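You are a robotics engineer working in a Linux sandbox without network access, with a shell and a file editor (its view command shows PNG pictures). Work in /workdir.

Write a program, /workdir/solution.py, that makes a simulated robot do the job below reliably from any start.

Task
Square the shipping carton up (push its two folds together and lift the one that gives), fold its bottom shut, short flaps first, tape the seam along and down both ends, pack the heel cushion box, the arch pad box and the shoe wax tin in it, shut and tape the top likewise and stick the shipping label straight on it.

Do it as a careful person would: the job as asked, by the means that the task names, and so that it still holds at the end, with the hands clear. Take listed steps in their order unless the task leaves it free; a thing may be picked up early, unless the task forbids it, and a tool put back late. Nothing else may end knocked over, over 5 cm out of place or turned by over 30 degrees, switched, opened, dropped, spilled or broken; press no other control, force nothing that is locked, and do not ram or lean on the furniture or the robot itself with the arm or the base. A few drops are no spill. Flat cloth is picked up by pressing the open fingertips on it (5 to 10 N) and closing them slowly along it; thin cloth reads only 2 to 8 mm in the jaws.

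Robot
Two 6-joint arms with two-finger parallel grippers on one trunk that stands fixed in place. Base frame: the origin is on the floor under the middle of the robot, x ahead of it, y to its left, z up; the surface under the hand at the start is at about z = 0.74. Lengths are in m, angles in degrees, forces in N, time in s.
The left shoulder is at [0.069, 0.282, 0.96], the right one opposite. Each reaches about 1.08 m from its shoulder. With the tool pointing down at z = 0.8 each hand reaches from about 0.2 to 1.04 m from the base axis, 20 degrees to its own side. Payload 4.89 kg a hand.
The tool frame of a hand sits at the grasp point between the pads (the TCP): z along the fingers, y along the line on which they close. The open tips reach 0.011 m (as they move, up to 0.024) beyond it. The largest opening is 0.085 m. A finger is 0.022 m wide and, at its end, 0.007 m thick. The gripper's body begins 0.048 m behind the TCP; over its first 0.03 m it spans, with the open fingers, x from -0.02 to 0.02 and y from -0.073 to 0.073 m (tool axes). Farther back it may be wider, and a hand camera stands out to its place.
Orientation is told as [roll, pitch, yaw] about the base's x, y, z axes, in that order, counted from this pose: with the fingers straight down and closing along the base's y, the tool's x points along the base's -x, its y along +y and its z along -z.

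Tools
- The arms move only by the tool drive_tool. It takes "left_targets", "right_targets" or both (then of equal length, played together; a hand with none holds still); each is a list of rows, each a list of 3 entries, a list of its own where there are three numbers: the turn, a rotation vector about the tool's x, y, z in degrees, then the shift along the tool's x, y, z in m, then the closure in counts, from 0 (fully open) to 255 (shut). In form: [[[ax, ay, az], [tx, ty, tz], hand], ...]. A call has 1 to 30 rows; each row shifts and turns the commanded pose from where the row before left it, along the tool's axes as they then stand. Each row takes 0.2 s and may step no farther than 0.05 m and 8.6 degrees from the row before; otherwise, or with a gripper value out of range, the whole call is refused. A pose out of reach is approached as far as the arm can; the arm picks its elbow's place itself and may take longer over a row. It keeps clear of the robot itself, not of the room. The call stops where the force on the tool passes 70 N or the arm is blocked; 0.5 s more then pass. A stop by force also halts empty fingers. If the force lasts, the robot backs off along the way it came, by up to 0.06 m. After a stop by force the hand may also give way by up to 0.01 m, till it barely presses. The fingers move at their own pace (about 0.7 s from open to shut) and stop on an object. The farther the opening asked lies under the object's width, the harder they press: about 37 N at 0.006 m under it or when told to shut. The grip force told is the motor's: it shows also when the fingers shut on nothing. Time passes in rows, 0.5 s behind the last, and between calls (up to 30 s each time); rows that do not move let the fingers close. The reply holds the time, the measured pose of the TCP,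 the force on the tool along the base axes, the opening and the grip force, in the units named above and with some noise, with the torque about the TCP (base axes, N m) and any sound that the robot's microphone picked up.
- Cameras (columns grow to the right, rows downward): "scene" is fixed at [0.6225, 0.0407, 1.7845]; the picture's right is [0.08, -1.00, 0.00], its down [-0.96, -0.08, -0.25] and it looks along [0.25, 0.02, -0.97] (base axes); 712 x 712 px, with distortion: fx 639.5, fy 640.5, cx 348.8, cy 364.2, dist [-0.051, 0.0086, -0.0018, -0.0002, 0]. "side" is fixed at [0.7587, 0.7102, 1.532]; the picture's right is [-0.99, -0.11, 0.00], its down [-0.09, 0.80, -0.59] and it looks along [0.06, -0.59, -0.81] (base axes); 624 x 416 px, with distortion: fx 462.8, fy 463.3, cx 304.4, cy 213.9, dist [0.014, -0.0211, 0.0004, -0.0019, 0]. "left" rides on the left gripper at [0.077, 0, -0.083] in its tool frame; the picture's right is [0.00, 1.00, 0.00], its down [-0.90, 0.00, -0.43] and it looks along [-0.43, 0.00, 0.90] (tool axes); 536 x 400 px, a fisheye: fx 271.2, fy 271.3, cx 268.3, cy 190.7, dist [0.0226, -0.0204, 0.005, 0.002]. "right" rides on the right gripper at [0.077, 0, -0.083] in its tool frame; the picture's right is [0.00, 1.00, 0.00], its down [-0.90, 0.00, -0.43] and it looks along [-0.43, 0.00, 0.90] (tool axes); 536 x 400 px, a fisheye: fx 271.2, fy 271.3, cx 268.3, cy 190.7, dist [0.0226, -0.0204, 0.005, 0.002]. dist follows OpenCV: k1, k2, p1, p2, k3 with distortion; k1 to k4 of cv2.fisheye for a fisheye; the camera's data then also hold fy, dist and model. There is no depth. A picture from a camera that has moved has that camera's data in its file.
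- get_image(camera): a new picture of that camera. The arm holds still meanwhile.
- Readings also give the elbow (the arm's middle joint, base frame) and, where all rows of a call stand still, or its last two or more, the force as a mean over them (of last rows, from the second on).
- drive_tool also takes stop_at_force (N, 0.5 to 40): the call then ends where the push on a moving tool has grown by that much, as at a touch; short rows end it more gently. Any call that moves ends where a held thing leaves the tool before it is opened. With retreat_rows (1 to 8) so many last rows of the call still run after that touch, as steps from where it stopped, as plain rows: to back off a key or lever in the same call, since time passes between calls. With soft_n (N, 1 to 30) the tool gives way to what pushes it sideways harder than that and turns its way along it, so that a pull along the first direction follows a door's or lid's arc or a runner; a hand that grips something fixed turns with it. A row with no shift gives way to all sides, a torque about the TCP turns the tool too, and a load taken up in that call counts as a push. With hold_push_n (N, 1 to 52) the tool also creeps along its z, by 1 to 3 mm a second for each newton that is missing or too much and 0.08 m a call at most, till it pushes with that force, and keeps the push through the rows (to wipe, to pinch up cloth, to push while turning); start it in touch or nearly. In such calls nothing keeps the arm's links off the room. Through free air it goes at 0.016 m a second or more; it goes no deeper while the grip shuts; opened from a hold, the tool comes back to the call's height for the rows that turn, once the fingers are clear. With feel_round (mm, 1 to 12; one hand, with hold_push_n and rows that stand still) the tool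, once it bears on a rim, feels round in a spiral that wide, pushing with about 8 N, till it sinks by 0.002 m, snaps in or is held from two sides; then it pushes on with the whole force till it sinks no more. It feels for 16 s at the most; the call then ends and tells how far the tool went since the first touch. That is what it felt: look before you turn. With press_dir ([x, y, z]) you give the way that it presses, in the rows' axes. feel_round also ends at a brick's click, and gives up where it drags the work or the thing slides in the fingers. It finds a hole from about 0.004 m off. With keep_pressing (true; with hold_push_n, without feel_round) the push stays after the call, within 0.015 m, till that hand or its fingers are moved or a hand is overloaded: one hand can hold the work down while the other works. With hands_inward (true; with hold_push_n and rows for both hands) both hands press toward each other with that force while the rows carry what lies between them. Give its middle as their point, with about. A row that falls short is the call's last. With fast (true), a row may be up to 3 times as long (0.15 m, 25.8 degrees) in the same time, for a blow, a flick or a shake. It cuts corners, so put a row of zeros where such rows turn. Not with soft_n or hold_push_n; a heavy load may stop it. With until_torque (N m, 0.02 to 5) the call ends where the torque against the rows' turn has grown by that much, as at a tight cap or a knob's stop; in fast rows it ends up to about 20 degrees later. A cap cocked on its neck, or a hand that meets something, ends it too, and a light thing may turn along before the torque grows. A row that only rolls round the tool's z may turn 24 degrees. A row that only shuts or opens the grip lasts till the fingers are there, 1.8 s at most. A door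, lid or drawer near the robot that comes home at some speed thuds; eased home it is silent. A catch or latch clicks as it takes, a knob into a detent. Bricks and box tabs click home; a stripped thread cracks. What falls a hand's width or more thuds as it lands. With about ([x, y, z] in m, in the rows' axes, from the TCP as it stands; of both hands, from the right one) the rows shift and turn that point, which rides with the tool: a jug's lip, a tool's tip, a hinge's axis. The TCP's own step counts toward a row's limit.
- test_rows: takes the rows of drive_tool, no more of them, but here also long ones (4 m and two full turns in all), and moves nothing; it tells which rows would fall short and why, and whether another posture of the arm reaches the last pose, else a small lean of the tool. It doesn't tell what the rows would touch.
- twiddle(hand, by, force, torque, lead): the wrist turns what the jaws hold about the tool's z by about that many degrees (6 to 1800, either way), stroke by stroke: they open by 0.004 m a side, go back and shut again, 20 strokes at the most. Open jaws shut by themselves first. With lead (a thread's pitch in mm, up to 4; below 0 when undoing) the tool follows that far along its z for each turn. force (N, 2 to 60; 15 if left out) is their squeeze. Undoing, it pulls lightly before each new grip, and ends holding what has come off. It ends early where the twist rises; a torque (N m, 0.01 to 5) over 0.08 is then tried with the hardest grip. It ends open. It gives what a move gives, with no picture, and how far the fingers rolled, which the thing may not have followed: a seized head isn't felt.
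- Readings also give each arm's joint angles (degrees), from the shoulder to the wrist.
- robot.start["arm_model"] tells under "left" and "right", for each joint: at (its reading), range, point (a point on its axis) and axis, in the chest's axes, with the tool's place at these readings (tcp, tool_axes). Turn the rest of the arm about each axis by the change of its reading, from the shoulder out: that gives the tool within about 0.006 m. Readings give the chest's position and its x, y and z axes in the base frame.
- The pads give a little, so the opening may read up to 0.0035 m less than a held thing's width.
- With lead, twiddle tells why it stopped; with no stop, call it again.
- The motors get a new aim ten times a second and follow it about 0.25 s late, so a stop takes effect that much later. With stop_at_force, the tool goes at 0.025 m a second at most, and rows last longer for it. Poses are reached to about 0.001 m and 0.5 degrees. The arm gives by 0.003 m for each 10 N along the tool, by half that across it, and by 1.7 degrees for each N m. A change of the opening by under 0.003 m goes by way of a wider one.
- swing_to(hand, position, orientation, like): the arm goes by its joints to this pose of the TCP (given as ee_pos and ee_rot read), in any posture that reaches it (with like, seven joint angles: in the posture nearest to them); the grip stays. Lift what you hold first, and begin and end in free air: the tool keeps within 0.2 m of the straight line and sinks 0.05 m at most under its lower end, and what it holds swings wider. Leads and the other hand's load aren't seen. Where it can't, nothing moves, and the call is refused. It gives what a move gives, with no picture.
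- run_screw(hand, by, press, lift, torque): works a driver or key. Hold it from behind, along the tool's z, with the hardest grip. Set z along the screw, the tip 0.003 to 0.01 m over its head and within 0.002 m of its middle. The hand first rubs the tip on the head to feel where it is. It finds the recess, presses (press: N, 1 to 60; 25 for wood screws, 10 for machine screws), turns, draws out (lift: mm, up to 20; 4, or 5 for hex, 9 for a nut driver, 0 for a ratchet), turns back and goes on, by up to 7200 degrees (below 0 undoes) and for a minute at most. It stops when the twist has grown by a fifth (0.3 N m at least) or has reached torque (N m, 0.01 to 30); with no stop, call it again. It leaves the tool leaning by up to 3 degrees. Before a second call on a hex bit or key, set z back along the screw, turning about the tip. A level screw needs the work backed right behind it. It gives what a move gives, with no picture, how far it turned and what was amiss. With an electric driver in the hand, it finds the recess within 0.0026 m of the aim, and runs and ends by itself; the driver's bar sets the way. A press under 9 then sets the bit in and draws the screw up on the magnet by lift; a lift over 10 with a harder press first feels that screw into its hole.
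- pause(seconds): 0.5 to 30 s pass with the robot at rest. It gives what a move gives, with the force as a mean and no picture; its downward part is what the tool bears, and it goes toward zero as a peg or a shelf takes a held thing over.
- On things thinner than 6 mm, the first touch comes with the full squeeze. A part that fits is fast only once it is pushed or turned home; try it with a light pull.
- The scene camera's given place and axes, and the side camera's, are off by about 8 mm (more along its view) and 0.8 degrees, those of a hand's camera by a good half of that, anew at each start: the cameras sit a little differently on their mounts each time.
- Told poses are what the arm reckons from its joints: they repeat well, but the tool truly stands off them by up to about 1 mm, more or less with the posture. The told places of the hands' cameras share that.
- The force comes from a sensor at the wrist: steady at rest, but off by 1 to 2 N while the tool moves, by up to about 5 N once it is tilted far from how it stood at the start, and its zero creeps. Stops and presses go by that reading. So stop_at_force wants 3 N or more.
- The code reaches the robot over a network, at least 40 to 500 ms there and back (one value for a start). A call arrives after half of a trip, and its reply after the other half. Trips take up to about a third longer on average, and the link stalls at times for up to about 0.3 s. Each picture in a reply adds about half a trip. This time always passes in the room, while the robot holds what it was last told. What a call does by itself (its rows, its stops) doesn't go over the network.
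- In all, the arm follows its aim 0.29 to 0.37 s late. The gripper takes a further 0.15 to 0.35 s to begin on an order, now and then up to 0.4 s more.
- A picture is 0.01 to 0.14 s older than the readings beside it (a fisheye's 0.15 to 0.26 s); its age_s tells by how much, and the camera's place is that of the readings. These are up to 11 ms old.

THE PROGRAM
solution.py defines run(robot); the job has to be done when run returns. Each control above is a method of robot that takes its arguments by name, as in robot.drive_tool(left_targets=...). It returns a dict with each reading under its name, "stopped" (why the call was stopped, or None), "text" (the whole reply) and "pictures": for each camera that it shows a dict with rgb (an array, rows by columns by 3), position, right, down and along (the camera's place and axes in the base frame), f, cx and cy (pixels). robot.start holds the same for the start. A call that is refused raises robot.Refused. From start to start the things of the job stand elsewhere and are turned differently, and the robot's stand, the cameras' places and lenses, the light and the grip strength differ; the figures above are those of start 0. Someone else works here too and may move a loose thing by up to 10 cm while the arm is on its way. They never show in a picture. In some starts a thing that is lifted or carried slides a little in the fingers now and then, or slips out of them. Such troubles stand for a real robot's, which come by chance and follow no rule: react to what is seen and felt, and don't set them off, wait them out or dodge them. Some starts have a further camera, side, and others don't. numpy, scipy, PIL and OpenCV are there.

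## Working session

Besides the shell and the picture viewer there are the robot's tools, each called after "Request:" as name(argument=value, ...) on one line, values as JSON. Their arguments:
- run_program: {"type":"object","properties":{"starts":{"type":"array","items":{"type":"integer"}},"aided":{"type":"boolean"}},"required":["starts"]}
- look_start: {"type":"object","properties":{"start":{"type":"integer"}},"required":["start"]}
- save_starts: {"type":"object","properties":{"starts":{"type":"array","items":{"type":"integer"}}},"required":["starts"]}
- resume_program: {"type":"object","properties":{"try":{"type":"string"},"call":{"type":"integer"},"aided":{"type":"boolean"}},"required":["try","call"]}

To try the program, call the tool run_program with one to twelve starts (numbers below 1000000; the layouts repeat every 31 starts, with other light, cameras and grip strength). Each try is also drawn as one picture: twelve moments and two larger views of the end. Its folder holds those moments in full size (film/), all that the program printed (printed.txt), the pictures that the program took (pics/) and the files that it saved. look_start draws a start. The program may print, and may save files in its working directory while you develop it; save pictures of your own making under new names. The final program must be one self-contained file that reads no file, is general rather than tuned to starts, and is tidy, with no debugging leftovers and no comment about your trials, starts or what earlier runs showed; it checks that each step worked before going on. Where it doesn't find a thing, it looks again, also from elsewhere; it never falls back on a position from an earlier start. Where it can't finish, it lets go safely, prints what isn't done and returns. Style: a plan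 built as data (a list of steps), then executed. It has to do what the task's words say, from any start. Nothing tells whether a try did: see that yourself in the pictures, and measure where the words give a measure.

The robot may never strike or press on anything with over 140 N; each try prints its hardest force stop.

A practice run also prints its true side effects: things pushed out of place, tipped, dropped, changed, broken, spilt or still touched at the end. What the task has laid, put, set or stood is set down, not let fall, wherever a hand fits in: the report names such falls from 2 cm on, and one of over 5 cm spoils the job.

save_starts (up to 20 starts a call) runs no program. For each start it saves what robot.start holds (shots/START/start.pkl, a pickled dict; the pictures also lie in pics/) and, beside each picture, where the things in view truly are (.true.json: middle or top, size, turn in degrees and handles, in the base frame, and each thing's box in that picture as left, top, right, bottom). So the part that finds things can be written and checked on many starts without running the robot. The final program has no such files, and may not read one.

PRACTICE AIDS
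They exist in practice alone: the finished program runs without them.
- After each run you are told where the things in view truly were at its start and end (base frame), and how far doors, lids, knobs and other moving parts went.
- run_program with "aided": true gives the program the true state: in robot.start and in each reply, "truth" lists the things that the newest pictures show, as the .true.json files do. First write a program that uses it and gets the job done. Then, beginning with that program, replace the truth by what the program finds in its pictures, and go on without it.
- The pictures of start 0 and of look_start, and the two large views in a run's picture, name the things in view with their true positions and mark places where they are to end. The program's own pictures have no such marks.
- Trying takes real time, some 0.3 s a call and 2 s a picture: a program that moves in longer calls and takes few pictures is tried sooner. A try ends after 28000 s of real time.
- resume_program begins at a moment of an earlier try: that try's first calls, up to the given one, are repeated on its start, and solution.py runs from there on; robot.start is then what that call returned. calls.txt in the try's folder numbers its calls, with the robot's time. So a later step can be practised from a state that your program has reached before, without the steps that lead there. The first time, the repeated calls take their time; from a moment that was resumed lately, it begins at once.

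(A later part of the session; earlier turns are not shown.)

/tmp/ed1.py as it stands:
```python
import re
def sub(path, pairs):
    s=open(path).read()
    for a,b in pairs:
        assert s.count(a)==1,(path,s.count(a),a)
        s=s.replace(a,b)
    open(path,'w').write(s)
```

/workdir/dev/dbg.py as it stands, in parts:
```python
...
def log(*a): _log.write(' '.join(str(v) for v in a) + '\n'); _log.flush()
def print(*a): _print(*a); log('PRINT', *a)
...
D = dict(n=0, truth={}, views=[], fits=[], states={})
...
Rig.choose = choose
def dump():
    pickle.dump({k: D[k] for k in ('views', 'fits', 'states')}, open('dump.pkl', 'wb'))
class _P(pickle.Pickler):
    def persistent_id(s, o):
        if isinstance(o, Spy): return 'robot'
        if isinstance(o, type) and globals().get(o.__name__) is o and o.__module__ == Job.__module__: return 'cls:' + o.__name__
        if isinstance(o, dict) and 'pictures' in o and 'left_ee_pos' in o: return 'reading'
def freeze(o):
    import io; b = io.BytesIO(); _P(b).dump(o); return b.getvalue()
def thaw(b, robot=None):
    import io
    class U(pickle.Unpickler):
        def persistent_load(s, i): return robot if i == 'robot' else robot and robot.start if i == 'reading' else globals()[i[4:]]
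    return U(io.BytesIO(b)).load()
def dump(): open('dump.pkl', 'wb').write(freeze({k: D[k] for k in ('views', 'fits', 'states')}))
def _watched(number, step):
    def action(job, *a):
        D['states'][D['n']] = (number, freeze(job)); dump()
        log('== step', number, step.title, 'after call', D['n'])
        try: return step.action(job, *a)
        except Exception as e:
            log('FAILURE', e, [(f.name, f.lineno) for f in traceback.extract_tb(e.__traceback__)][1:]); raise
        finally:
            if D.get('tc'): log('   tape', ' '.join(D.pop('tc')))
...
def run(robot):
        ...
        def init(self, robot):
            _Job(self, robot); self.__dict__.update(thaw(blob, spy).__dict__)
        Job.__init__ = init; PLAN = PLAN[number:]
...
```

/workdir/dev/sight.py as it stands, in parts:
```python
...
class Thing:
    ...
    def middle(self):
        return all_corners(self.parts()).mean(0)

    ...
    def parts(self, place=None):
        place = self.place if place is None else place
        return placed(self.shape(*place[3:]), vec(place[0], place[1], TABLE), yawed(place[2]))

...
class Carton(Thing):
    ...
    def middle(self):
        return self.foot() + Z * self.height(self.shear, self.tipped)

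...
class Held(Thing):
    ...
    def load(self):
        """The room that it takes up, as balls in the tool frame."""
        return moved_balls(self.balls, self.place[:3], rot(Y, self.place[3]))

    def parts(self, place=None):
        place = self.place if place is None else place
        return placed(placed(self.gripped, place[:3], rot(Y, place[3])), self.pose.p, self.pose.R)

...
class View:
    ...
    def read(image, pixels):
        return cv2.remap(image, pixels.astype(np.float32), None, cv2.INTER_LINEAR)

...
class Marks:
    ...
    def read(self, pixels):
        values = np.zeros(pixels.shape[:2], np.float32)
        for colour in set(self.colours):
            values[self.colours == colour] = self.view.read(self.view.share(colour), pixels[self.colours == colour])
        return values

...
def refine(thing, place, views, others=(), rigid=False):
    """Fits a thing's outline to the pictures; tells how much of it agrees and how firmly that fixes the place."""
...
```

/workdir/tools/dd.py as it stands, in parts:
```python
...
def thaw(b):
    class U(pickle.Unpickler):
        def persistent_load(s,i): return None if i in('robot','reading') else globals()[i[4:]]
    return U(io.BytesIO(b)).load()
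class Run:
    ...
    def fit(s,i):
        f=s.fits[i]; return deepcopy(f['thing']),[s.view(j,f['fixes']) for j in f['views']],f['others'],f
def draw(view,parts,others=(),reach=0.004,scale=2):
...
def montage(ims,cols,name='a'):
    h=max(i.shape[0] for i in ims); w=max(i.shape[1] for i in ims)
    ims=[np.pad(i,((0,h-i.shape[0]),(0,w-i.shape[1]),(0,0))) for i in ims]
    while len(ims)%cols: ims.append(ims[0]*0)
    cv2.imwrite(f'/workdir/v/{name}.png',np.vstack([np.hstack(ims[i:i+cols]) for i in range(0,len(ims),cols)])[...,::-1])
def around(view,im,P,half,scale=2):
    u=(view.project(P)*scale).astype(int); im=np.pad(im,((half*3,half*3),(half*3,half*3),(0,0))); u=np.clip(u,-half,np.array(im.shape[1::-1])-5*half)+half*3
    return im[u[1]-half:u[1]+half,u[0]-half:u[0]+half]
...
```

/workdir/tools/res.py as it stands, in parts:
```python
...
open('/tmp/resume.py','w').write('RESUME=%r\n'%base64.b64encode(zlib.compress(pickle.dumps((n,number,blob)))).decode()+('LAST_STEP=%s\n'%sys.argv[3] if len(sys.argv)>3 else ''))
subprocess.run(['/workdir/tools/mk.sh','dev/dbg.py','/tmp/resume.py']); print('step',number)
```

```bash
cd /workdir; cut -c1-200 runs/030_start0/log.txt | sed -n '1,32p'; echo ...; cut -c1-170 runs/030_start0/log.txt | sed -n '/== step 8/,$p'
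```

```text
== step 0 find the things on the bench after call 0
  1   2.0 survey:1076/tr[5] |l 642 323 1134 F0.4 0.7 0.0 o85.2 |r 642 -263 1134 F0.0 0.5 -0.5 o85.2
  6   8.3 survey:1082/tr[11] |l 779 138 1048 F0.2 0.7 0.0 o85.2 |r 679 -52 1048 F0.1 -0.2 -1.3 o85.2
 10  13.1 survey:1082/tr[8] |l 680 48 1048 F0.7 0.3 -0.7 o85.2 |r 779 -143 1048 F0.0 -0.1 -0.2 o85.2
   loc#0 tape gun 934.7 -195.7 90.1 | sh 0.92 fm 57 n 358 fits 3 cpu 3.5 | err 0.2 -0.2 0.1
   loc#1 label fee 718.1 -301.0 -13.7 75.0 | sh 0.96 fm 90 n 281 fits 3 cpu 1.2 | err 1.1 0.0 0.3
   loc#2 heel cush 873.9 439.6 -43.7 9.0 | sh 0.69 fm 61 n 309 fits 3 cpu 1.6 | err 1.9 1.6 0.3
   loc#3 arch pad  817.9 380.7 -43.9 9.0 | sh 0.86 fm 82 n 300 fits 3 cpu 1.6 | err 0.9 -0.3 0.1
   loc#4 shoe wax  762.7 323.2 0.0 9.0 | sh 0.88 fm 103 n 396 fits 3 cpu 0.5 | err 0.7 0.2 0.0
   loc#5 order boa 819.9 382.8 -43.8 | sh 0.93 fm 76 n 446 fits 3 cpu 1.6
== step 1 make room at the folds of the carton after call 13
 14  33.5 make_room:1253/tr/ap[25] |l 864 146 860 F0.2 0.1 0.5 o52.4 |r 773 -139 860 F0.4 -0.6 0.7 o52.0
   loc#6 carton 818.5 3.5 -17.4 2.6 0.0 0.0 0.0 | sh 0.94 fm 96 n 313 fits 1 cpu 0.2
 19  38.0 make_room:1255[2] |l 864 147 785 F-0.5 0.2 0.3 o52.4 |r 773 -140 785 F0.5 -0.4 0.0 o52.4
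 20  43.2 make_room:1256[17] |l 785 173 771 F1.2 -0.1 11.4 o51.6 |r 748 -125 772 F-1.1 -1.5 15.2 o52.4
 21  44.7 make_room:1257[3] |l 784 173 797 F0.1 1.3 -1.1 o55.6 |r 747 -126 797 F0.1 0.1 -1.7 o55.2 STOP in row 3 (right hand): the held thing left the tool;
 22  46.0 make_room:1257[2] |l 783 172 860 F0.1 -0.2 0.0 o52.4 |r 746 -125 860 F0.4 -0.4 -1.3 o52.4
 23  51.7 make_room:1259/tr/fi[21] |l 626 103 1016 F0.8 0.4 -0.4 o85.2 |r 672 -106 1017 F0.6 0.1 -0.6 o85.2
   loc#7 carton 779.3 22.3 -3.6 2.6 0.0 0.0 0.0 | sh 0.98 fm 219 n 576 fits 1 cpu 0.2
FAILURE the carton did not slide along [('make_room', 1260), ('require', 1903), ('require', 26)]
PRINT Could not make room at the folds of the carton: the carton did not slide along.
 29  58.9 recover:1723/tr/fi[6] |l 724 172 1017 F0.0 0.1 -0.4 o85.2 |r 764 -136 1017 F-0.4 -0.2 0.0 o85.2
   loc#14 carton 779.4 22.3 -3.6 2.6 0.0 0.0 0.0 | sh 0.98 fm 194 n 592 fits 1 cpu 0.2 | err -0.6 0.3 -0.2 0.6 0.0 0.0 lw=2 z742 tilt0
   loc#15 tape gun 934.6 -198.2 90.3 | sh 0.90 fm 4 n 50 fits 1 cpu 0.1 | err 0.1 -2.7 0.3
== step 1 make room at the folds of the carton after call 33
 34  69.3 make_room:1253/tr/ap[25] |l 788 172 861 F-0.1 -0.2 0.1 o52.4 |r 769 -127 861 F0.4 -1.0 0.4 o52.4
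   loc#21 carton 779.7 21.3 -3.5 2.6 0.0 0.0 0.0 | sh 0.94 fm 83 n 303 fits 1 cpu 0.2 | err -0.3 -0.7 -0.1 0.6 0.0 0.0 lw=2 z742 tilt0
 39  73.7 make_room:1255[2] |l 789 170 786 F0.5 0.0 0.6 o52.4 |r 770 -128 786 F-0.3 -0.5 0.4 o52.4
 40  76.8 make_room:1256[11] |l 735 171 770 F5.0 2.5 9.6 o52.4 |r 771 -126 772 F3.8 0.6 12.2 o52.8
 41  78.2 make_room:1257[3] |l 731 170 790 F-0.1 0.8 0.4 o55.2 |r 767 -128 792 F-0.5 0.1 0.0 o51.6 STOP in row 3 (left hand): the held thing left the tool; 
 42  79.5 make_room:1257[2] |l 732 171 860 F0.3 0.6 -0.6 o52.4 |r 768 -127 858 F0.3 -0.3 -0.2 o52.4
 43  85.6 make_room:1259/tr/fi[23] |l 696 170 1015 F0.6 0.6 -0.8 o85.2 |r 737 -136 1015 F0.6 -0.9 -0.3 o85.2
...
== step 8 tape the bottom after call 136
137 288.2 take:1437/tr/ap[24] |r 897 -395 845 F-1.0 -0.7 -0.5 o55.2 T0.12 -0.12 -0.01 g0
141 292.3 take:1439[2] |r 899 -390 807 F0.1 -1.5 0.1 o55.2 T0.21 0.03 0.02 g0
142 294.8 take:1440[1] |r 898 -383 767 F0.5 -1.0 -0.1 o55.2 T0.14 0.10 0.01 g0
143 296.5 take:1441/gr[1] |r 898 -383 767 F0.9 -1.4 1.7 o22.1 T0.20 0.28 0.03 g37
144 298.4 take:1451[4] |r 889 -383 837 F-0.1 -1.4 -4.7 o22.1 T-0.06 -0.08 -0.01 g37
   HELD#78 tape gun -0.5 1.3 -2.8 0.9 share 0.80 firm 6 seen 20
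147 302.2 tape:1534/tr/ap[5] |l 674 70 1055 F1.2 0.3 -1.0 o85.2
   loc#79 carton 722.8 30.4 50.3 89.7 90.0 49.7 90.0 | sh 0.86 fm 95 n 395 fits 1 cpu 0.1 | err -0.2 -0.1 -0.3 1.3 1.3 -1.3 bbf=49 fbf=52 lbf=89 lw=88 rbf=89 z881 tilt90
151 308.0 tape:1536[9] |l 673 71 951 F0.9 0.9 17.1 o66.0
152 314.8 tape:1540/tr[29] |r 889 -103 1064 F0.2 4.7 -3.1 o22.1 T-0.16 0.19 -0.39 g37
   HELD#80 tape gun -0.0 1.7 -3.7 -0.2 share 0.95 firm 2 seen 20
155 318.3 tape:1542[4] |r 879 -94 1065 F1.4 3.4 -3.2 o22.1 T-0.11 0.20 -0.18 g37
156 320.0 tape:1547[4] |r 871 -86 1065 F3.8 1.4 -3.8 o22.1 T-0.31 -0.21 -0.13 g37
157 321.5 tape:1547[3] |r 868 -85 1064 F4.4 0.6 -2.9 o22.1 T-0.52 -0.40 -0.24 g37 heard: rip
158 323.1 tape:1547[3] |r 866 -83 1065 F5.7 -0.4 -3.5 o22.1 T-0.66 -0.61 -0.21 g37
159 324.6 tape:1547[3] |r 866 -82 1065 F6.1 -0.9 -3.6 o22.1 T-0.65 -0.62 -0.16 g37
160 326.1 tape:1547[3] |r 865 -81 1065 F5.5 -1.3 -3.4 o22.3 T-0.69 -0.68 -0.24 g37
161 331.6 tape:1550[23] |r 796 -25 1129 F7.3 -1.9 0.6 o25.2 T-0.83 -1.17 -0.30 g37 heard: rip, rip
162 334.5 tape:1553[10] |r 727 32 1130 F2.0 3.0 7.3 o25.6 T-0.35 -0.36 -0.25 g37 heard: rip
163 336.5 tape:1558[2] |l 646 93 980 F1.0 0.6 -0.4 o85.2
164 340.0 tape:1559/tr[12] |l 771 88 989 F-0.5 -0.3 0.6 o0.0 heard: rip
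165 341.9 tape:1561[5] |l 771 89 958 F-4.2 1.3 10.6 o0.0
166 343.4 tape:1562[3] |l 771 89 958 F-3.3 1.1 15.6 o0.0
167 344.9 tape:1562[3] |l 771 89 958 F-3.6 0.7 19.6 o0.0
168 351.9 tape:1564[30] |r 504 218 986 F0.8 4.2 -1.2 o22.3 T-0.09 -0.25 -0.46 g36 heard: rip, rip, rip, rip
169 353.4 tape:1564[3] |r 499 223 979 F0.4 6.4 -0.6 o22.3 T-0.11 -0.23 -0.50 g37
170 356.1 tape:1566[9] |r 487 232 958 F-4.2 8.7 3.8 o22.3 T-0.68 -0.85 -0.48 g37 heard: rip
171 358.2 tape:1568[6] |r 485 234 930 F-6.6 12.7 5.4 o25.6 T-0.92 -1.23 -0.37 g37
172 362.7 tape:1571[18] |r 536 191 1042 F0.9 4.6 6.6 o29.3 T-0.88 -1.45 -0.43 g36 heard: rip
173 364.9 tape:1571[6] |r 554 176 1060 F-0.6 5.9 12.4 o30.0 T-1.17 -1.62 -0.40 g37
174 366.6 tape:1571[4] |r 564 168 1067 F-1.4 6.2 13.4 o30.4 T-1.23 -1.59 -0.50 g37 heard: rip
175 368.3 tape:1571[4] |r 571 162 1072 F-0.6 6.1 15.2 o30.7 T-1.25 -1.78 -0.28 g37
176 370.0 tape:1571[4] |r 579 155 1076 F-0.6 6.5 16.4 o31.6 T-1.33 -1.84 -0.35 g37
177 371.7 tape:1571[4] |r 587 148 1081 F-1.9 6.0 18.3 o31.9 T-1.41 -1.88 -0.40 g37 heard: rip
178 374.0 tape:1574[7] |l 772 88 1008 F-0.3 -0.3 -0.1 o0.0 |r 566 166 1078 F2.0 3.5 13.3 o33.1 T-1.45 -1.66 -0.37 g37 heard: rip
== step 9 put the gun back after call 178
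179 383.3 put_back:1493/tr[30] |l 621 420 1078 F-0.3 0.5 0.4 o85.2 |r 889 -382 885 F0.0 -0.7 -3.7 o22.1 heard: rip, snap
180 384.4 put_back:1493/tr[1] |l 621 420 1078 F-0.3 0.5 0.1 o85.2 |r 888 -382 874 F-0.2 -1.4 -3.1 o22.1
   HELD#81 tape gun 0.5 0.0 -1.7 1.1 share 1.00 firm 7 seen 17
183 388.1 put_back:1495[5] |r 898 -382 786 F-0.2 -0.7 -3.3 o22.1
184 390.2 set_down:1480[8] |r 898 -383 768 F0.5 -0.2 -3.7 o22.1 STOP in row 7 (right hand): the force on the tool changed
185 391.9 set_down:1487/gr[1] |r 898 -382 768 F-0.3 -0.6 0.4 o55.6
186 393.2 put_back:1500[2] |r 897 -395 847 F0.1 -1.0 0.4 o55.6
== step 10 check the bottom tape after call 186
187 401.1 check_tape:1590/tr[26] |l 607 127 1107 F1.2 0.5 -0.7 o85.2 |r 761 -110 1104 F0.8 -1.9 1.2 o85.2
   loc#82 carton 729.9 27.0 53.7 89.2 90.0 87.9 90.0 | sh 0.82 fm 120 n 445 fits 4 cpu 0.9 | err -0.6 0.0 -0.4 0.7 0.0 -2.3 bbf=90 fbf=90 lbf=90 lw=88 rbf=90 z881 tilt90
192 406.8 check_tape:1590/tr[4] |l 655 157 1107 F0.3 0.8 -1.0 o85.2 |r 768 -114 1104 F0.0 -0.6 0.6 o85.2
   loc#83 carton 730.1 27.0 53.5 89.7 89.6 87.1 90.0 | sh 0.86 fm 111 n 452 fits 4 cpu 0.9 | err -0.4 -0.0 -0.6 1.2 -0.4 -3.1 bbf=90 fbf=90 lbf=90 lw=88 rbf=90 z881 tilt9
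197 412.8 check_tape:1590/tr[6] |l 589 78 1107 F1.3 1.0 -0.9 o85.2 |r 730 -118 1104 F0.3 -1.0 1.0 o85.2
   loc#84 carton 729.8 27.2 53.7 88.6 89.6 88.2 90.0 | sh 0.87 fm 133 n 464 fits 4 cpu 0.9 | err -0.7 0.2 -0.4 0.1 -0.4 -2.0 bbf=90 fbf=90 lbf=90 lw=88 rbf=90 z881 tilt90
FAILURE the tape does not cover the seam [('check_tape', 1600)]
   tape |18 40 -3 |16 40 -15 |15 42 -14 |18 44 -9 |20 49 3 |24 47 18 |33 45 33 |- - 16 |- - - |- -2 - |- -3 - |- -0 - |- -1 - |- -2 - |- -3 - |- -3 - |- -0 - |- -2 - |- -
PRINT Could not check the bottom tape: the tape does not cover the seam.
203 419.7 recover:1723/tr/fi[5] |l 571 14 1150 F0.6 0.7 0.0 o85.2 |r 783 -117 1147 F0.1 -1.7 0.4 o85.2
   loc#85 carton 729.8 27.2 53.7 88.6 90.1 87.5 90.0 | sh 0.87 fm 150 n 493 fits 4 cpu 0.9 | err -0.7 0.2 -0.4 0.1 0.1 -2.7 bbf=90 fbf=90 lbf=90 lw=88 rbf=90 z881 tilt90
   loc#91 tape gun 930.5 -194.1 90.1 | sh 0.97 fm 9 n 67 fits 1 cpu 0.1
== step 8 tape the bottom after call 207
208 432.5 take:1437/tr/ap[28] |r 895 -392 848 F0.6 0.0 0.6 o55.2 T-0.01 0.10 0.02 g0
   NOTFOUND#92 tape gun 930.5 -194.1 90.1 | sh 0.61 fm 13 n 107 fits 4 cpu 0.7 | err -2.0 0.4 0.1
FAILURE the tape gun is no longer where it was [('tape', 1533), ('take_gun', 1505), ('take', 1437), ('approach', 1061)]
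PRINT Could not tape the bottom: the tape gun is no longer where it was.
213 442.0 recover:1723/tr/fi[20] |l 735 -222 1049 F0.4 0.8 -0.2 o85.2 |r 781 -428 1050 F0.3 0.8 -1.0 o85.2
   loc#94 carton 731.1 29.1 53.4 88.6 90.1 87.5 90.0 | sh 0.92 fm 74 n 254 fits 1 cpu 0.2 | err 0.6 2.1 -0.7 0.1 0.1 -2.7 bbf=90 fbf=90 lbf=90 lw=88 rbf=90 z881 tilt90
218 448.6 recover:1723/tr/fi[11] |l 758 186 1149 F-0.1 -0.2 -0.3 o85.2 |r 784 -115 1147 F-0.3 -1.3 1.5 o85.2
   loc#100 carton 729.9 27.1 53.5 89.2 85.8 86.7 90.0 | sh 0.85 fm 158 n 510 fits 4 cpu 0.8 | err -0.6 0.1 -0.6 0.7 -4.2 -3.5 bbf=90 fbf=90 lbf=90 lw=88 rbf=90 z881 tilt9
   loc#102 heel cush 872.6 435.0 -43.1 9.0 | sh 0.72 fm 4 n 36 fits 4 cpu 0.5 | err 0.6 -3.0 0.9
   loc#103 arch pad  816.0 378.5 -46.8 9.0 | sh 0.71 fm 8 n 52 fits 4 cpu 0.5 | err -1.0 -2.5 -2.8
   loc#104 shoe wax  761.9 317.9 0.0 9.0 | sh 0.85 fm 7 n 41 fits 1 cpu 0.1 | err -0.1 -5.1 0.0
== step 8 tape the bottom after call 222
223 461.5 take:1437/tr/ap[27] |r 897 -394 848 F0.7 -0.7 0.2 o55.2 T0.09 0.13 0.03 g0
227 465.5 take:1439[2] |r 896 -389 809 F-0.2 -0.2 0.4 o55.2 T0.04 -0.01 0.00 g0
228 468.0 take:1440[1] |r 896 -383 769 F-0.1 -0.8 0.6 o55.2 T0.09 0.01 0.01 g0
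229 469.7 take:1441/gr[1] |r 896 -383 769 F0.1 -1.9 1.5 o22.1 T0.22 0.08 -0.04 g37
230 471.5 take:1451[4] |r 886 -382 839 F-0.3 0.3 -5.0 o22.1 T-0.32 -0.09 -0.02 g37
   HELD#108 tape gun 1.3 0.5 0.1 0.8 share 0.94 firm 7 seen 18
233 476.1 tape:1534/tr/ap[9] |l 678 64 1057 F0.8 0.8 -0.3 o85.2
   loc#109 carton 730.7 26.5 53.6 89.2 85.8 86.7 90.0 | sh 0.84 fm 80 n 229 fits 1 cpu 0.1 | err 0.2 -0.5 -0.5 0.7 -4.2 -3.5 bbf=90 fbf=90 lbf=90 lw=88 rbf=90 z881 tilt90
237 481.7 tape:1536[9] |l 677 65 952 F-1.1 1.7 15.3 o65.3
238 488.8 tape:1540/tr[30] |r 908 -96 1092 F0.7 3.6 -3.6 o22.1 T-0.09 0.17 -0.23 g37
239 489.9 tape:1540/tr[1] |r 902 -96 1066 F-0.1 3.5 -2.6 o22.1 T-0.21 0.23 -0.29 g37
   HELD#110 tape gun 1.9 0.8 -0.5 -2.1 share 0.89 firm 1 seen 19
242 493.4 tape:1542[4] |r 891 -88 1066 F1.6 3.0 -4.4 o22.1 T0.02 0.12 -0.08 g37
243 495.1 tape:1547[4] |r 882 -82 1066 F2.7 1.0 -3.3 o22.1 T-0.39 -0.26 -0.23 g36
244 496.6 tape:1547[3] |r 880 -80 1066 F4.8 0.4 -3.6 o22.1 T-0.50 -0.47 -0.18 g37 heard: rip
245 498.1 tape:1547[3] |r 878 -79 1066 F5.6 0.0 -2.6 o22.1 T-0.73 -0.50 -0.17 g37
246 499.6 tape:1547[3] |r 877 -78 1066 F6.2 -0.2 -3.8 o22.3 T-0.66 -0.69 -0.20 g37
247 505.1 tape:1550[23] |r 804 -24 1130 F7.6 -0.5 2.0 o25.6 T-0.74 -1.27 -0.33 g37 heard: rip, rip
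248 508.1 tape:1553[10] |r 733 28 1129 F1.9 2.6 6.0 o26.8 T-0.37 -0.39 -0.22 g37 heard: rip
249 510.0 tape:1558[2] |l 650 85 982 F0.3 1.0 0.0 o85.2
250 513.5 tape:1559/tr[12] |l 775 88 990 F-0.1 -0.5 0.7 o0.0
251 515.4 tape:1561[5] |l 776 88 958 F-1.5 0.2 7.9 o0.0
252 516.9 tape:1562[3] |l 776 88 958 F-2.1 0.1 15.2 o0.0
253 518.4 tape:1562[3] |l 776 88 958 F-2.1 0.5 17.5 o0.0
254 520.0 tape:1562[3] |l 776 88 958 F-2.9 0.3 19.3 o0.0
255 526.9 tape:1564[30] |r 498 202 980 F1.1 4.5 0.2 o22.8 T-0.23 -0.45 -0.50 g37 heard: rip, rip, rip, rip, rip
256 528.4 tape:1564[3] |r 492 205 974 F-0.7 6.0 1.0 o22.8 T-0.24 -0.44 -0.50 g36
257 531.1 tape:1566[9] |r 479 215 952 F-3.3 9.2 5.3 o22.8 T-0.75 -0.93 -0.33 g37
258 533.2 tape:1568[6] |r 481 214 921 F-1.1 7.6 -4.1 o22.3 T0.28 0.41 -0.59 g37 heard: rip
259 538.0 tape:1571[19] |r 535 176 1032 F0.3 4.7 -4.9 o22.3 T0.20 0.22 -0.46 g37
260 540.1 tape:1571[6] |r 553 162 1048 F0.7 4.0 -4.4 o22.3 T0.14 0.27 -0.34 g37
261 541.8 tape:1571[4] |r 564 154 1055 F-1.4 6.0 -4.2 o22.3 T0.32 0.66 -0.32 g36 heard: snap
262 544.1 tape:1574[7] |l 776 88 1010 F0.1 -0.6 0.3 o0.0 |r 541 172 1055 F1.1 3.9 -4.3 o22.3 T0.14 0.27 -0.29 g37
```

```bash
cd /workdir; cat > /tmp/e.py <<'EOF'
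exec(open('/tmp/ed1.py').read().split('\nsub(')[0])
sub('dev/dbg.py',[("        if isinstance(o, Spy): return 'robot'\n","        if isinstance(o, Spy): return 'robot'\n        if isinstance(o, View): return 'none'\n"),
("return robot if i == 'robot' else","return None if i == 'none' else robot if i == 'robot' else"),
("def dump():\n    pickle.dump({k: D[k] for k in ('views', 'fits', 'states')}, open('dump.pkl', 'wb'))\n",""),
("def dump(): open('dump.pkl', 'wb').write(freeze({k: D[k] for k in ('views', 'fits', 'states')}))","def dump():\n    b = freeze({k: D[k] for k in ('views', 'fits', 'states')}); open('dump.pkl', 'wb').write(b)"),
("        log('== step', number, step.title, 'after call', D['n'])","        log('== step', number, step.title, 'after call', D['n'], 'rss', __import__('resource').getrusage(0).ru_maxrss >> 10)"),
("self.__dict__.update(thaw(blob, spy).__dict__)","self.__dict__.update(thaw(blob, spy).__dict__); self.bench.calibrate = lambda views: None"),
])
sub('tools/dd.py',[("i in('robot','reading')","i in('robot','reading','none')")])
EOF
python3 /tmp/e.py; cut -c1-150 runs/030_start3/log.txt | sed -n '/== step 8/,$p' | grep -v "^   " | sed -n 8,40p; echo; grep -n "tape:" runs/029_start0/log.txt | cut -c1-130 | sed -n 1,22p; ls runs/030_start0/film
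```

```text
117 223.6 tape:1536[9] |l 676 -24 952 F2.8 -0.8 14.3 o66.8
118 229.9 tape:1540/tr[27] |r 889 -200 1066 F1.8 -1.2 -5.3 o22.0 T0.28 0.04 0.33 g38
121 232.8 tape:1542[4] |r 879 -194 1066 F1.1 -1.3 -4.5 o22.0 T0.20 0.07 0.27 g38
122 234.4 tape:1547[4] |r 870 -185 1067 F2.8 -2.4 -4.9 o22.0 T0.00 -0.31 0.18 g38
123 235.7 tape:1547[3] |r 867 -184 1066 F4.5 -3.7 -4.2 o22.0 T-0.26 -0.51 0.20 g38 heard: rip
124 237.1 tape:1547[3] |r 865 -182 1067 F5.5 -5.7 -4.3 o22.0 T-0.39 -0.65 0.30 g38
125 238.5 tape:1547[3] |r 864 -181 1067 F5.3 -6.5 -4.0 o22.0 T-0.47 -0.68 0.28 g38
126 243.8 tape:1550[23] |r 794 -122 1134 F2.0 -2.9 5.3 o22.0 T0.16 0.01 0.36 g38 heard: rip, rip, rip
127 246.6 tape:1553[10] |r 728 -67 1133 F1.4 -2.7 4.7 o22.0 T-0.03 -0.17 0.26 g38 heard: rip, rip
128 248.4 tape:1558[2] |l 650 -1 982 F0.8 -0.3 0.7 o85.2
129 251.7 tape:1559/tr[12] |l 775 -8 990 F0.3 -0.3 0.1 o0.0 heard: rip
130 253.5 tape:1561[5] |l 774 -8 959 F-1.3 0.3 6.6 o0.0
131 254.8 tape:1562[3] |l 774 -7 959 F-1.5 0.5 13.7 o0.0
132 256.2 tape:1562[3] |l 774 -7 959 F-1.6 0.5 17.6 o0.0
133 262.9 tape:1564[30] |r 506 122 988 F2.6 -1.8 -2.6 o22.0 T0.04 -0.36 0.46 g38 heard: rip, rip, rip
134 264.3 tape:1564[3] |r 501 126 982 F1.7 -1.3 -1.4 o22.0 T-0.07 -0.14 0.34 g38
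135 266.9 tape:1566[9] |r 489 137 955 F-1.4 1.2 -3.8 o22.0 T0.34 0.29 0.31 g38 heard: rip
136 268.8 tape:1568[6] |r 489 136 928 F-1.4 2.1 -4.0 o22.0 T0.37 0.25 0.39 g38 heard: rip
137 273.4 tape:1571[19] |r 540 92 1038 F1.7 -0.8 -5.5 o22.4 T0.43 0.13 0.26 g38
138 275.4 tape:1571[6] |r 558 77 1054 F-0.6 -0.6 -5.1 o22.4 T0.54 0.36 0.29 g38
139 276.9 tape:1571[4] |r 567 69 1061 F-3.9 2.6 -2.3 o22.4 T0.73 0.61 0.29 g38 heard: snap
140 279.1 tape:1574[7] |l 774 -7 1010 F0.5 -0.4 -0.3 o0.0 |r 547 88 1060 F2.3 -1.4 -5.0 o22.4 T0.38 0.18 0.39 g38
== step 9 put the gun back after call 140
141 287.4 put_back:1493/tr[30] |l 620 420 1080 F0.2 1.0 -0.4 o85.2 |r 892 -499 917 F-0.4 1.2 -3.5 o22.0
142 288.4 put_back:1493/tr[1] |l 620 420 1080 F0.6 0.8 -0.1 o85.2 |r 893 -500 878 F-0.8 0.2 -2.8 o22.0
145 291.4 put_back:1495[5] |r 903 -500 789 F-0.1 0.2 -2.6 o22.0
146 293.3 set_down:1480[8] |r 903 -500 774 F0.2 -0.2 -3.7 o22.0 STOP in row 6 (right hand): the force on the tool changed
147 294.7 set_down:1487/gr[1] |r 903 -500 774 F-0.1 0.3 0.6 o55.6
148 296.0 put_back:1500[2] |r 902 -511 854 F-0.1 0.6 0.9 o55.6

99:124 266.8 tape:1427/tr/ap[4] |l 678 69 1057 F0.6 0.7 -0.4 o85.2
101:128 273.0 tape:1428[9] |l 676 72 951 F0.8 0.0 11.0 o66.8
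132:160 357.9 check_tape:1483/tr[25] |l 608 126 1107 F1.1 1.1 -1.0 o85.2 |r 762 -115 1105 F0.0 -1.4 0.4 o85.2
248:304 634.9 tape:1427/tr/ap[4] |l 678 64 969 F0.7 0.7 0.2 o84.8
250:308 640.4 tape:1428[9] |l 676 66 862 F0.6 0.0 12.7 o66.8
279:338 719.7 check_tape:1483/tr[27] |l 613 123 1019 F1.0 0.7 -0.2 o85.2 |r 803 -102 1018 F-0.5 -1.4 2.4 o85.2
00_0s.png
01_43s.png
02_86s.png
03_115s.png
04_152s.png
05_188s.png
06_253s.png
07_340s.png
08_408s.png
09_434s.png
10_478s.png
11_544s.png
```

View /workdir/runs/030_start0/film.png

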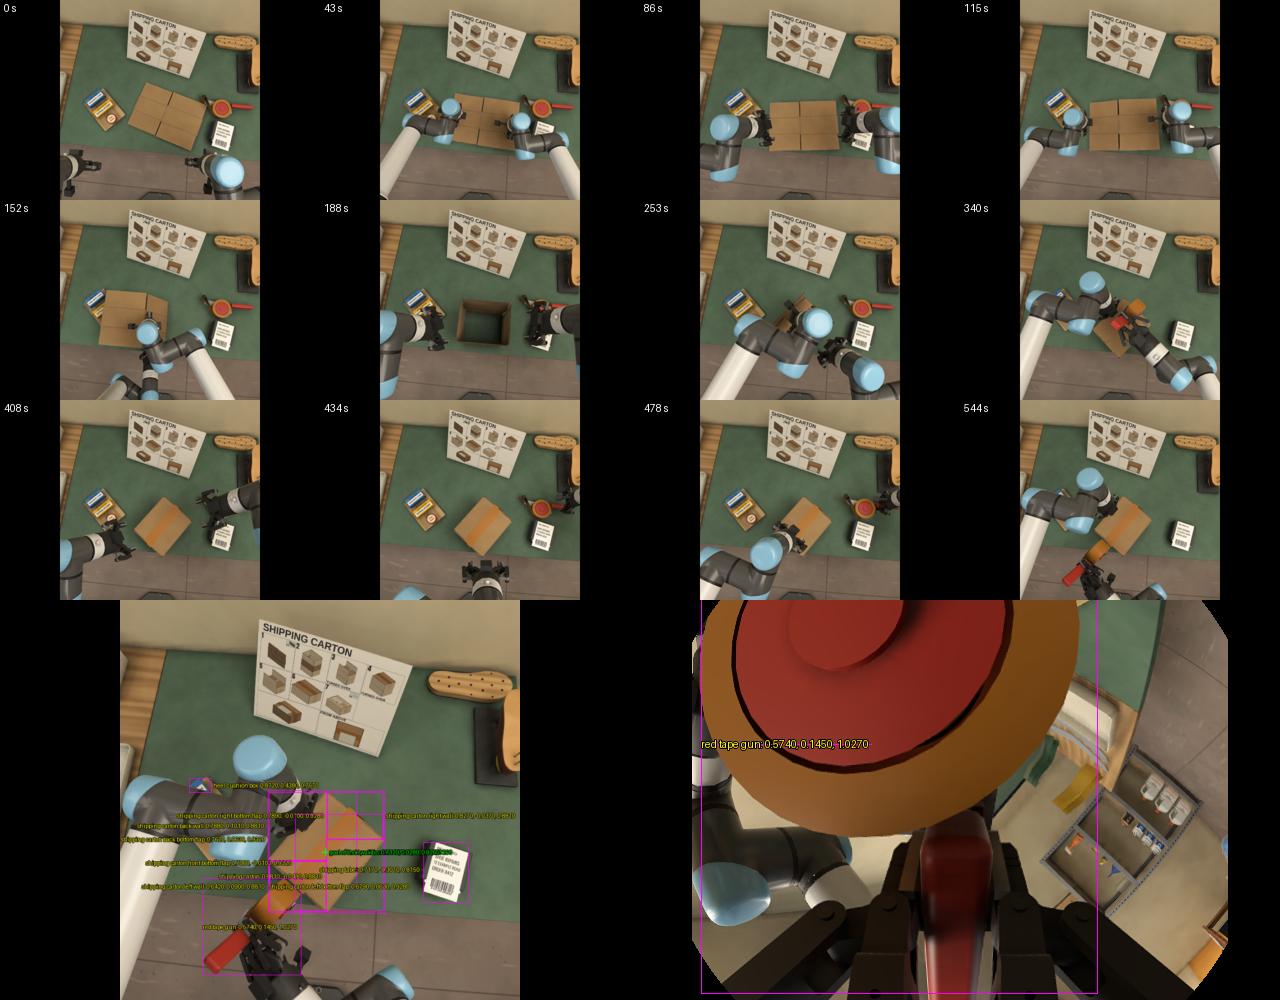

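```bash
cd /workdir; for r in 029_start0 029_start2; do echo $r; sed -n '/tape:1428/,/check_tape/p' runs/$r/log.txt | grep -v "^   \|==\|put_back\|set_down\|check_tape\|grip" | cut -c1-120 | head -42; done; grep -n "TAPE_" bak/*job* | head -12 | cut -c1-200; ls bak
```

```text
029_start0
128 273.0 tape:1428[9] |l 676 72 951 F0.8 0.0 11.0 o66.8
129 280.1 lay_strip:1448/tr[30] |r 887 -109 1056 F1.3 4.2 -3.3 o22.1
132 283.6 lay_strip:1450[4] |r 875 -103 1057 F0.9 3.6 -4.0 o22.1
133 285.5 lay_strip:1455[5] |r 866 -95 1057 F3.3 1.8 -3.9 o22.1
134 287.0 lay_strip:1455[3] |r 863 -93 1057 F5.6 0.1 -3.3 o22.1
135 288.6 lay_strip:1455[3] |r 862 -92 1057 F4.7 0.0 -3.3 o22.1
136 290.1 lay_strip:1455[3] |r 860 -91 1057 F5.2 -0.1 -3.4 o22.1
137 295.8 lay_strip:1458[24] |r 790 -31 1134 F2.3 3.2 5.9 o22.1 heard: rip, rip, rip
138 298.7 lay_strip:1461[10] |r 723 25 1133 F2.5 3.1 4.7 o22.1 heard: rip
139 300.0 lay_strip:1465[2] |l 649 94 983 F0.8 0.9 -0.8 o85.2
140 303.6 lay_strip:1466/tr[12] |l 773 87 991 F0.1 -0.1 0.2 o0.0
141 305.1 lay_strip:1467[3] |l 772 86 958 F-0.7 -0.4 6.6 o0.0
142 312.0 lay_strip:1468[30] |r 499 213 988 F0.9 5.1 -1.0 o22.1 heard: rip, rip, rip
143 313.5 lay_strip:1468[3] |r 495 216 982 F0.2 4.5 -1.5 o22.1
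144 316.5 lay_strip:1470[10] |r 483 226 957 F0.7 5.9 -3.2 o22.1 heard: rip, rip
145 318.9 lay_strip:1472[7] |r 482 225 920 F-1.8 7.5 -3.1 o22.1
146 323.6 lay_strip:1474[19] |r 537 180 1036 F0.9 5.2 -4.0 o22.1 heard: rip
147 325.9 lay_strip:1474[7] |r 559 162 1053 F0.6 3.7 -4.2 o22.1
148 327.6 lay_strip:1474[4] |r 568 155 1059 F0.9 5.2 -4.7 o22.1
149 329.3 lay_strip:1474[4] |r 578 147 1064 F0.7 4.9 -4.4 o22.1
150 331.1 lay_strip:1474[4] |r 587 138 1068 F0.5 5.3 -4.7 o22.1
151 332.8 lay_strip:1477[4] |l 773 87 1010 F-0.2 -0.6 -0.2 o0.0 |r 566 157 1067 F1.2 4.1 -3.6 o22.1
308 640.4 tape:1428[9] |l 676 66 862 F0.6 0.0 12.7 o66.8
309 647.5 lay_strip:1448/tr[30] |r 898 -106 985 F0.9 3.2 -2.6 o22.1
310 648.6 lay_strip:1448/tr[1] |r 896 -106 968 F1.4 3.6 -3.5 o22.1
313 652.1 lay_strip:1450[4] |r 886 -97 969 F1.3 3.6 -3.0 o22.1
314 654.0 lay_strip:1455[5] |r 877 -91 969 F1.7 2.4 -3.2 o22.1
315 655.5 lay_strip:1455[3] |r 874 -88 969 F4.4 1.1 -2.9 o22.1 heard: rip
316 657.0 lay_strip:1455[3] |r 871 -87 969 F5.8 0.4 -2.5 o22.1
317 658.5 lay_strip:1455[3] |r 870 -86 969 F5.8 0.7 -3.0 o22.3
318 660.0 lay_strip:1455[3] |r 869 -85 969 F5.6 1.0 -3.5 o22.3
319 665.8 lay_strip:1458[24] |r 797 -29 1045 F2.9 3.4 6.0 o22.1 heard: snap, rip, rip
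320 668.7 lay_strip:1461[10] |r 729 24 1044 F1.6 3.7 2.9 o22.1 heard: rip, rip
321 670.6 lay_strip:1465[2] |l 649 88 893 F0.5 0.5 -0.1 o85.2
322 674.1 lay_strip:1466/tr[12] |l 774 85 902 F-0.8 -0.5 0.3 o0.0
323 675.6 lay_strip:1467[3] |l 773 85 869 F-2.9 0.3 6.5 o0.0
324 682.6 lay_strip:1468[30] |r 499 205 900 F1.9 4.9 -1.2 o22.1 heard: rip, rip, rip
325 684.1 lay_strip:1468[3] |r 494 208 893 F0.4 5.9 -0.9 o22.1
326 686.8 lay_strip:1470[9] |r 482 218 868 F-1.3 6.4 -2.9 o22.1 heard: rip
327 689.1 lay_strip:1472[7] |r 482 217 832 F-2.9 8.0 -3.1 o22.1 heard: rip
328 693.9 lay_strip:1474[19] |r 537 175 948 F1.0 5.0 -4.4 o22.1 heard: snap, rip
329 695.6 lay_strip:1477[4] |l 774 85 921 F-0.9 -0.3 0.0 o0.0 |r 515 192 948 F0.7 4.4 -4.2 o22.1
029_start2
113 230.3 tape:1428[9] |l 678 76 952 F1.7 -2.7 18.2 o67.2
114 237.2 lay_strip:1448/tr[28] |r 883 -110 1057 F-1.4 1.2 -5.9 o21.9
117 240.3 lay_strip:1450[4] |r 872 -103 1056 F-0.8 1.2 -6.8 o21.9
118 242.2 lay_strip:1455[5] |r 863 -96 1056 F0.2 0.6 -5.9 o21.9
119 243.8 lay_strip:1455[3] |r 860 -93 1056 F1.4 -1.6 -6.6 o21.9
120 245.3 lay_strip:1455[3] |r 857 -91 1055 F4.0 -3.0 -5.6 o21.9
121 246.8 lay_strip:1455[3] |r 857 -91 1056 F4.3 -3.4 -5.5 o21.9
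122 252.4 lay_strip:1458[24] |r 788 -30 1133 F0.1 0.3 4.9 o21.9 heard: rip, rip
123 255.3 lay_strip:1461[10] |r 724 28 1132 F-0.1 0.0 0.6 o21.9 heard: rip
124 256.6 lay_strip:1465[2] |l 652 99 981 F-0.4 -1.4 1.2 o85.3
125 260.0 lay_strip:1466/tr[12] |l 775 89 989 F-0.6 0.1 1.3 o0.0
126 261.5 lay_strip:1467[3] |l 775 89 959 F-2.9 1.1 13.9 o0.0
127 268.4 lay_strip:1468[30] |r 507 222 988 F-1.0 1.4 -3.1 o21.9 heard: rip, rip, rip
128 269.8 lay_strip:1468[3] |r 503 227 982 F-1.1 0.7 -3.2 o21.9
129 272.7 lay_strip:1470[10] |r 490 238 955 F-2.1 3.6 -6.1 o21.9 heard: rip, rip
130 274.9 lay_strip:1472[7] |r 491 237 920 F-4.1 5.2 -5.2 o21.9 heard: rip
131 279.6 lay_strip:1474[19] |r 543 190 1034 F-0.7 1.2 -6.6 o21.9
132 281.9 lay_strip:1474[7] |r 564 172 1052 F-1.1 1.4 -6.3 o21.9
133 283.6 lay_strip:1474[4] |r 572 164 1058 F-1.5 2.1 -6.8 o21.9
134 285.2 lay_strip:1474[4] |r 581 156 1062 F-1.3 2.1 -6.0 o21.9
135 287.0 lay_strip:1474[4] |r 591 148 1066 F-2.5 1.7 -6.3 o21.9
136 288.6 lay_strip:1477[4] |l 776 89 1008 F-0.9 0.0 0.2 o0.0 |r 570 166 1066 F-0.3 1.7 -7.1 o21.9
294 567.6 tape:1428[9] |l 677 63 863 F-1.4 -2.6 15.9 o67.2
295 574.6 lay_strip:1448/tr[30] |r 904 -106 994 F-0.8 1.2 -5.5 o21.9
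296 575.6 lay_strip:1448/tr[1] |r 898 -106 967 F-0.9 0.6 -6.1 o21.9
299 578.7 lay_strip:1450[4] |r 885 -101 966 F-0.7 2.0 -6.0 o21.9
300 580.6 lay_strip:1455[5] |r 876 -95 966 F0.4 1.1 -5.4 o21.9
301 582.0 lay_strip:1455[3] |r 872 -92 966 F2.1 -0.8 -5.3 o21.9 heard: rip
302 583.5 lay_strip:1455[3] |r 871 -90 966 F2.6 -1.6 -5.9 o21.9
303 585.0 lay_strip:1455[3] |r 870 -90 966 F5.1 -1.7 -5.1 o21.9
304 590.6 lay_strip:1458[24] |r 798 -35 1043 F0.3 0.6 5.6 o21.9 heard: snap, rip, rip, rip
305 593.5 lay_strip:1461[10] |r 729 18 1042 F0.2 0.9 1.3 o21.9 heard: rip, rip
306 595.0 lay_strip:1465[2] |l 650 84 894 F-0.9 -1.6 1.2 o85.3
307 598.5 lay_strip:1466/tr[12] |l 774 82 902 F-1.1 0.0 1.2 o0.0 heard: rip
308 599.9 lay_strip:1467[3] |l 773 82 870 F-4.1 1.1 8.5 o0.0
309 606.8 lay_strip:1468[30] |r 499 194 900 F-0.8 1.4 -2.8 o21.9 heard: rip, rip, rip
310 608.2 lay_strip:1468[3] |r 494 198 894 F-0.1 0.9 -3.4 o21.9
311 611.1 lay_strip:1470[10] |r 481 209 866 F-2.7 3.3 -6.2 o21.9 heard: rip
312 613.4 lay_strip:1472[7] |r 481 208 831 F-4.5 4.4 -4.9 o21.9 heard: rip
313 618.0 lay_strip:1474[19] |r 537 166 945 F-1.5 1.7 -6.0 o21.9 heard: snap, rip
314 619.7 lay_strip:1477[4] |l 774 82 922 F-1.6 0.2 0.6 o0.0 |r 515 182 946 F-0.8 1.6 -6.0 o21.9
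20:TAPE_UP = ((-117, -40, 100), (-117, -4, 100), (-118, 5, 97), (-115, 10, 93), (-109, 11, 88), (-106, 7, 85), (-80, 6, 83))
21:TAPE_FIRST_HALF = ((-50, 6, 80), (-20, 6, 75))
22:TAPE_SECOND_HALF = ((30, 5, 55), (80, 4.5, 34), (95, 5, 8), (108, 4.5, 2))
23:TAPE_ROUND_EDGE = ((117, 0, 0), (121, -7, 0), (122, -14, 0))
24:TAPE_START, TAPE_END, TAPE_BASE = (-122, -55, 100), (122, -50, 0), 0.0012
75:    return GUN_GRASP.placed(vec(along / 1000, 0, up / 1000 + TAPE_BASE), np.column_stack([nose, np.cross(Y, nose), Y]))
409:        rig.travel(roller(TAPE_START - X * 25))
411:        roll([TAPE_START - X * 12], 0.012)
416:            roll([TAPE_START + X * reach], 0.006)
419:        roll(TAPE_UP, 0.008)
422:        roll(TAPE_FIRST_HALF, 0.012)
423:        rest = [roller(way_point) for way_point in TAPE_FIRST_HALF[-1:] + TAPE_SECOND_HALF + (TAPE_END,)]
core.py
dbg.py
job.py
scene.py
sight.py
```

```bash
cd /workdir; cat > /tmp/a.py <<'EOF'
exec(open('/workdir/tools/dd.py').read())
def conv(th):
    th.elsewhere=[]
    if isinstance(th,Carton) and len(th.place)==6: th.place=np.r_[th.place,th.__dict__.pop('tipped',0)]
ims=[]
for run in ('029_start0','029_start2','029_start3','029_start22'):
  R=Run(run); fx=pickle.load(open('/tmp/fix2_%s.pkl'%run,'rb'))
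  for i,f in enumerate(R.fits):
    if isinstance(f['thing'],Gun) and len(f['views'])==2 and f['true'] is not None:
        f['fixes']=fx; th,views,o,f=R.fit(i); th.place=f['true'].copy()
        r=[refine(th,th.place,v,o,True) for v in (views,views[:1],views[1:])]
        print(run,i,*['| %s sh %.2f fm %.0f n %d'%((x.place-th.place)*[1000,1000,1],x.share,x.firmness,x.seen) for x in r])
        if len(ims)<6 and run in('029_start0','029_start3'): ims+=[around(v,draw(v,th.parts(r[0].place),o,scale=s),th.middle(),230,s) for v,s in zip(views,(3,1.3))]
montage(ims,3)
EOF
python3 /tmp/a.py
```

```text
029_start0 62 | [-1.1 -3.1  0.6] sh 0.66 fm 13 n 108 | [-3.1  0.9  1. ] sh 0.93 fm 13 n 43 | [ 0.2 -3.8  0.4] sh 0.89 fm 10 n 66
029_start0 113 | [-0.9 -3.2  0.5] sh 0.66 fm 14 n 108 | [-3.1  0.9  0.9] sh 0.91 fm 13 n 43 | [ 0.1 -3.8  0.4] sh 0.89 fm 10 n 66
029_start2 54 | [-2.3 -1.7  0.5] sh 0.77 fm 25 n 114 | [-3.4 -0.4  0.7] sh 0.91 fm 13 n 43 | [ 0.  -4.3 -0.1] sh 0.68 fm 9 n 71
029_start2 105 | [-1.5 -1.9  0.2] sh 0.78 fm 25 n 113 | [-2.9 -0.3  0.5] sh 0.90 fm 12 n 42 | [ 1.5 -4.3 -0.5] sh 0.80 fm 10 n 71
029_start3 54 | [-0.2 -4.2  0.4] sh 0.64 fm 16 n 108 | [-1.8 -1.3  0.4] sh 0.90 fm 13 n 42 | [ 1.2 -4.9  0.3] sh 0.76 fm 8 n 66
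029_start22 63 | [-0.4  0.2  0.7] sh 0.86 fm 22 n 110 | [-2.4  2.1  1.2] sh 0.92 fm 10 n 39 | [ 1.7 -1.7  0.4] sh 0.80 fm 11 n 71
```

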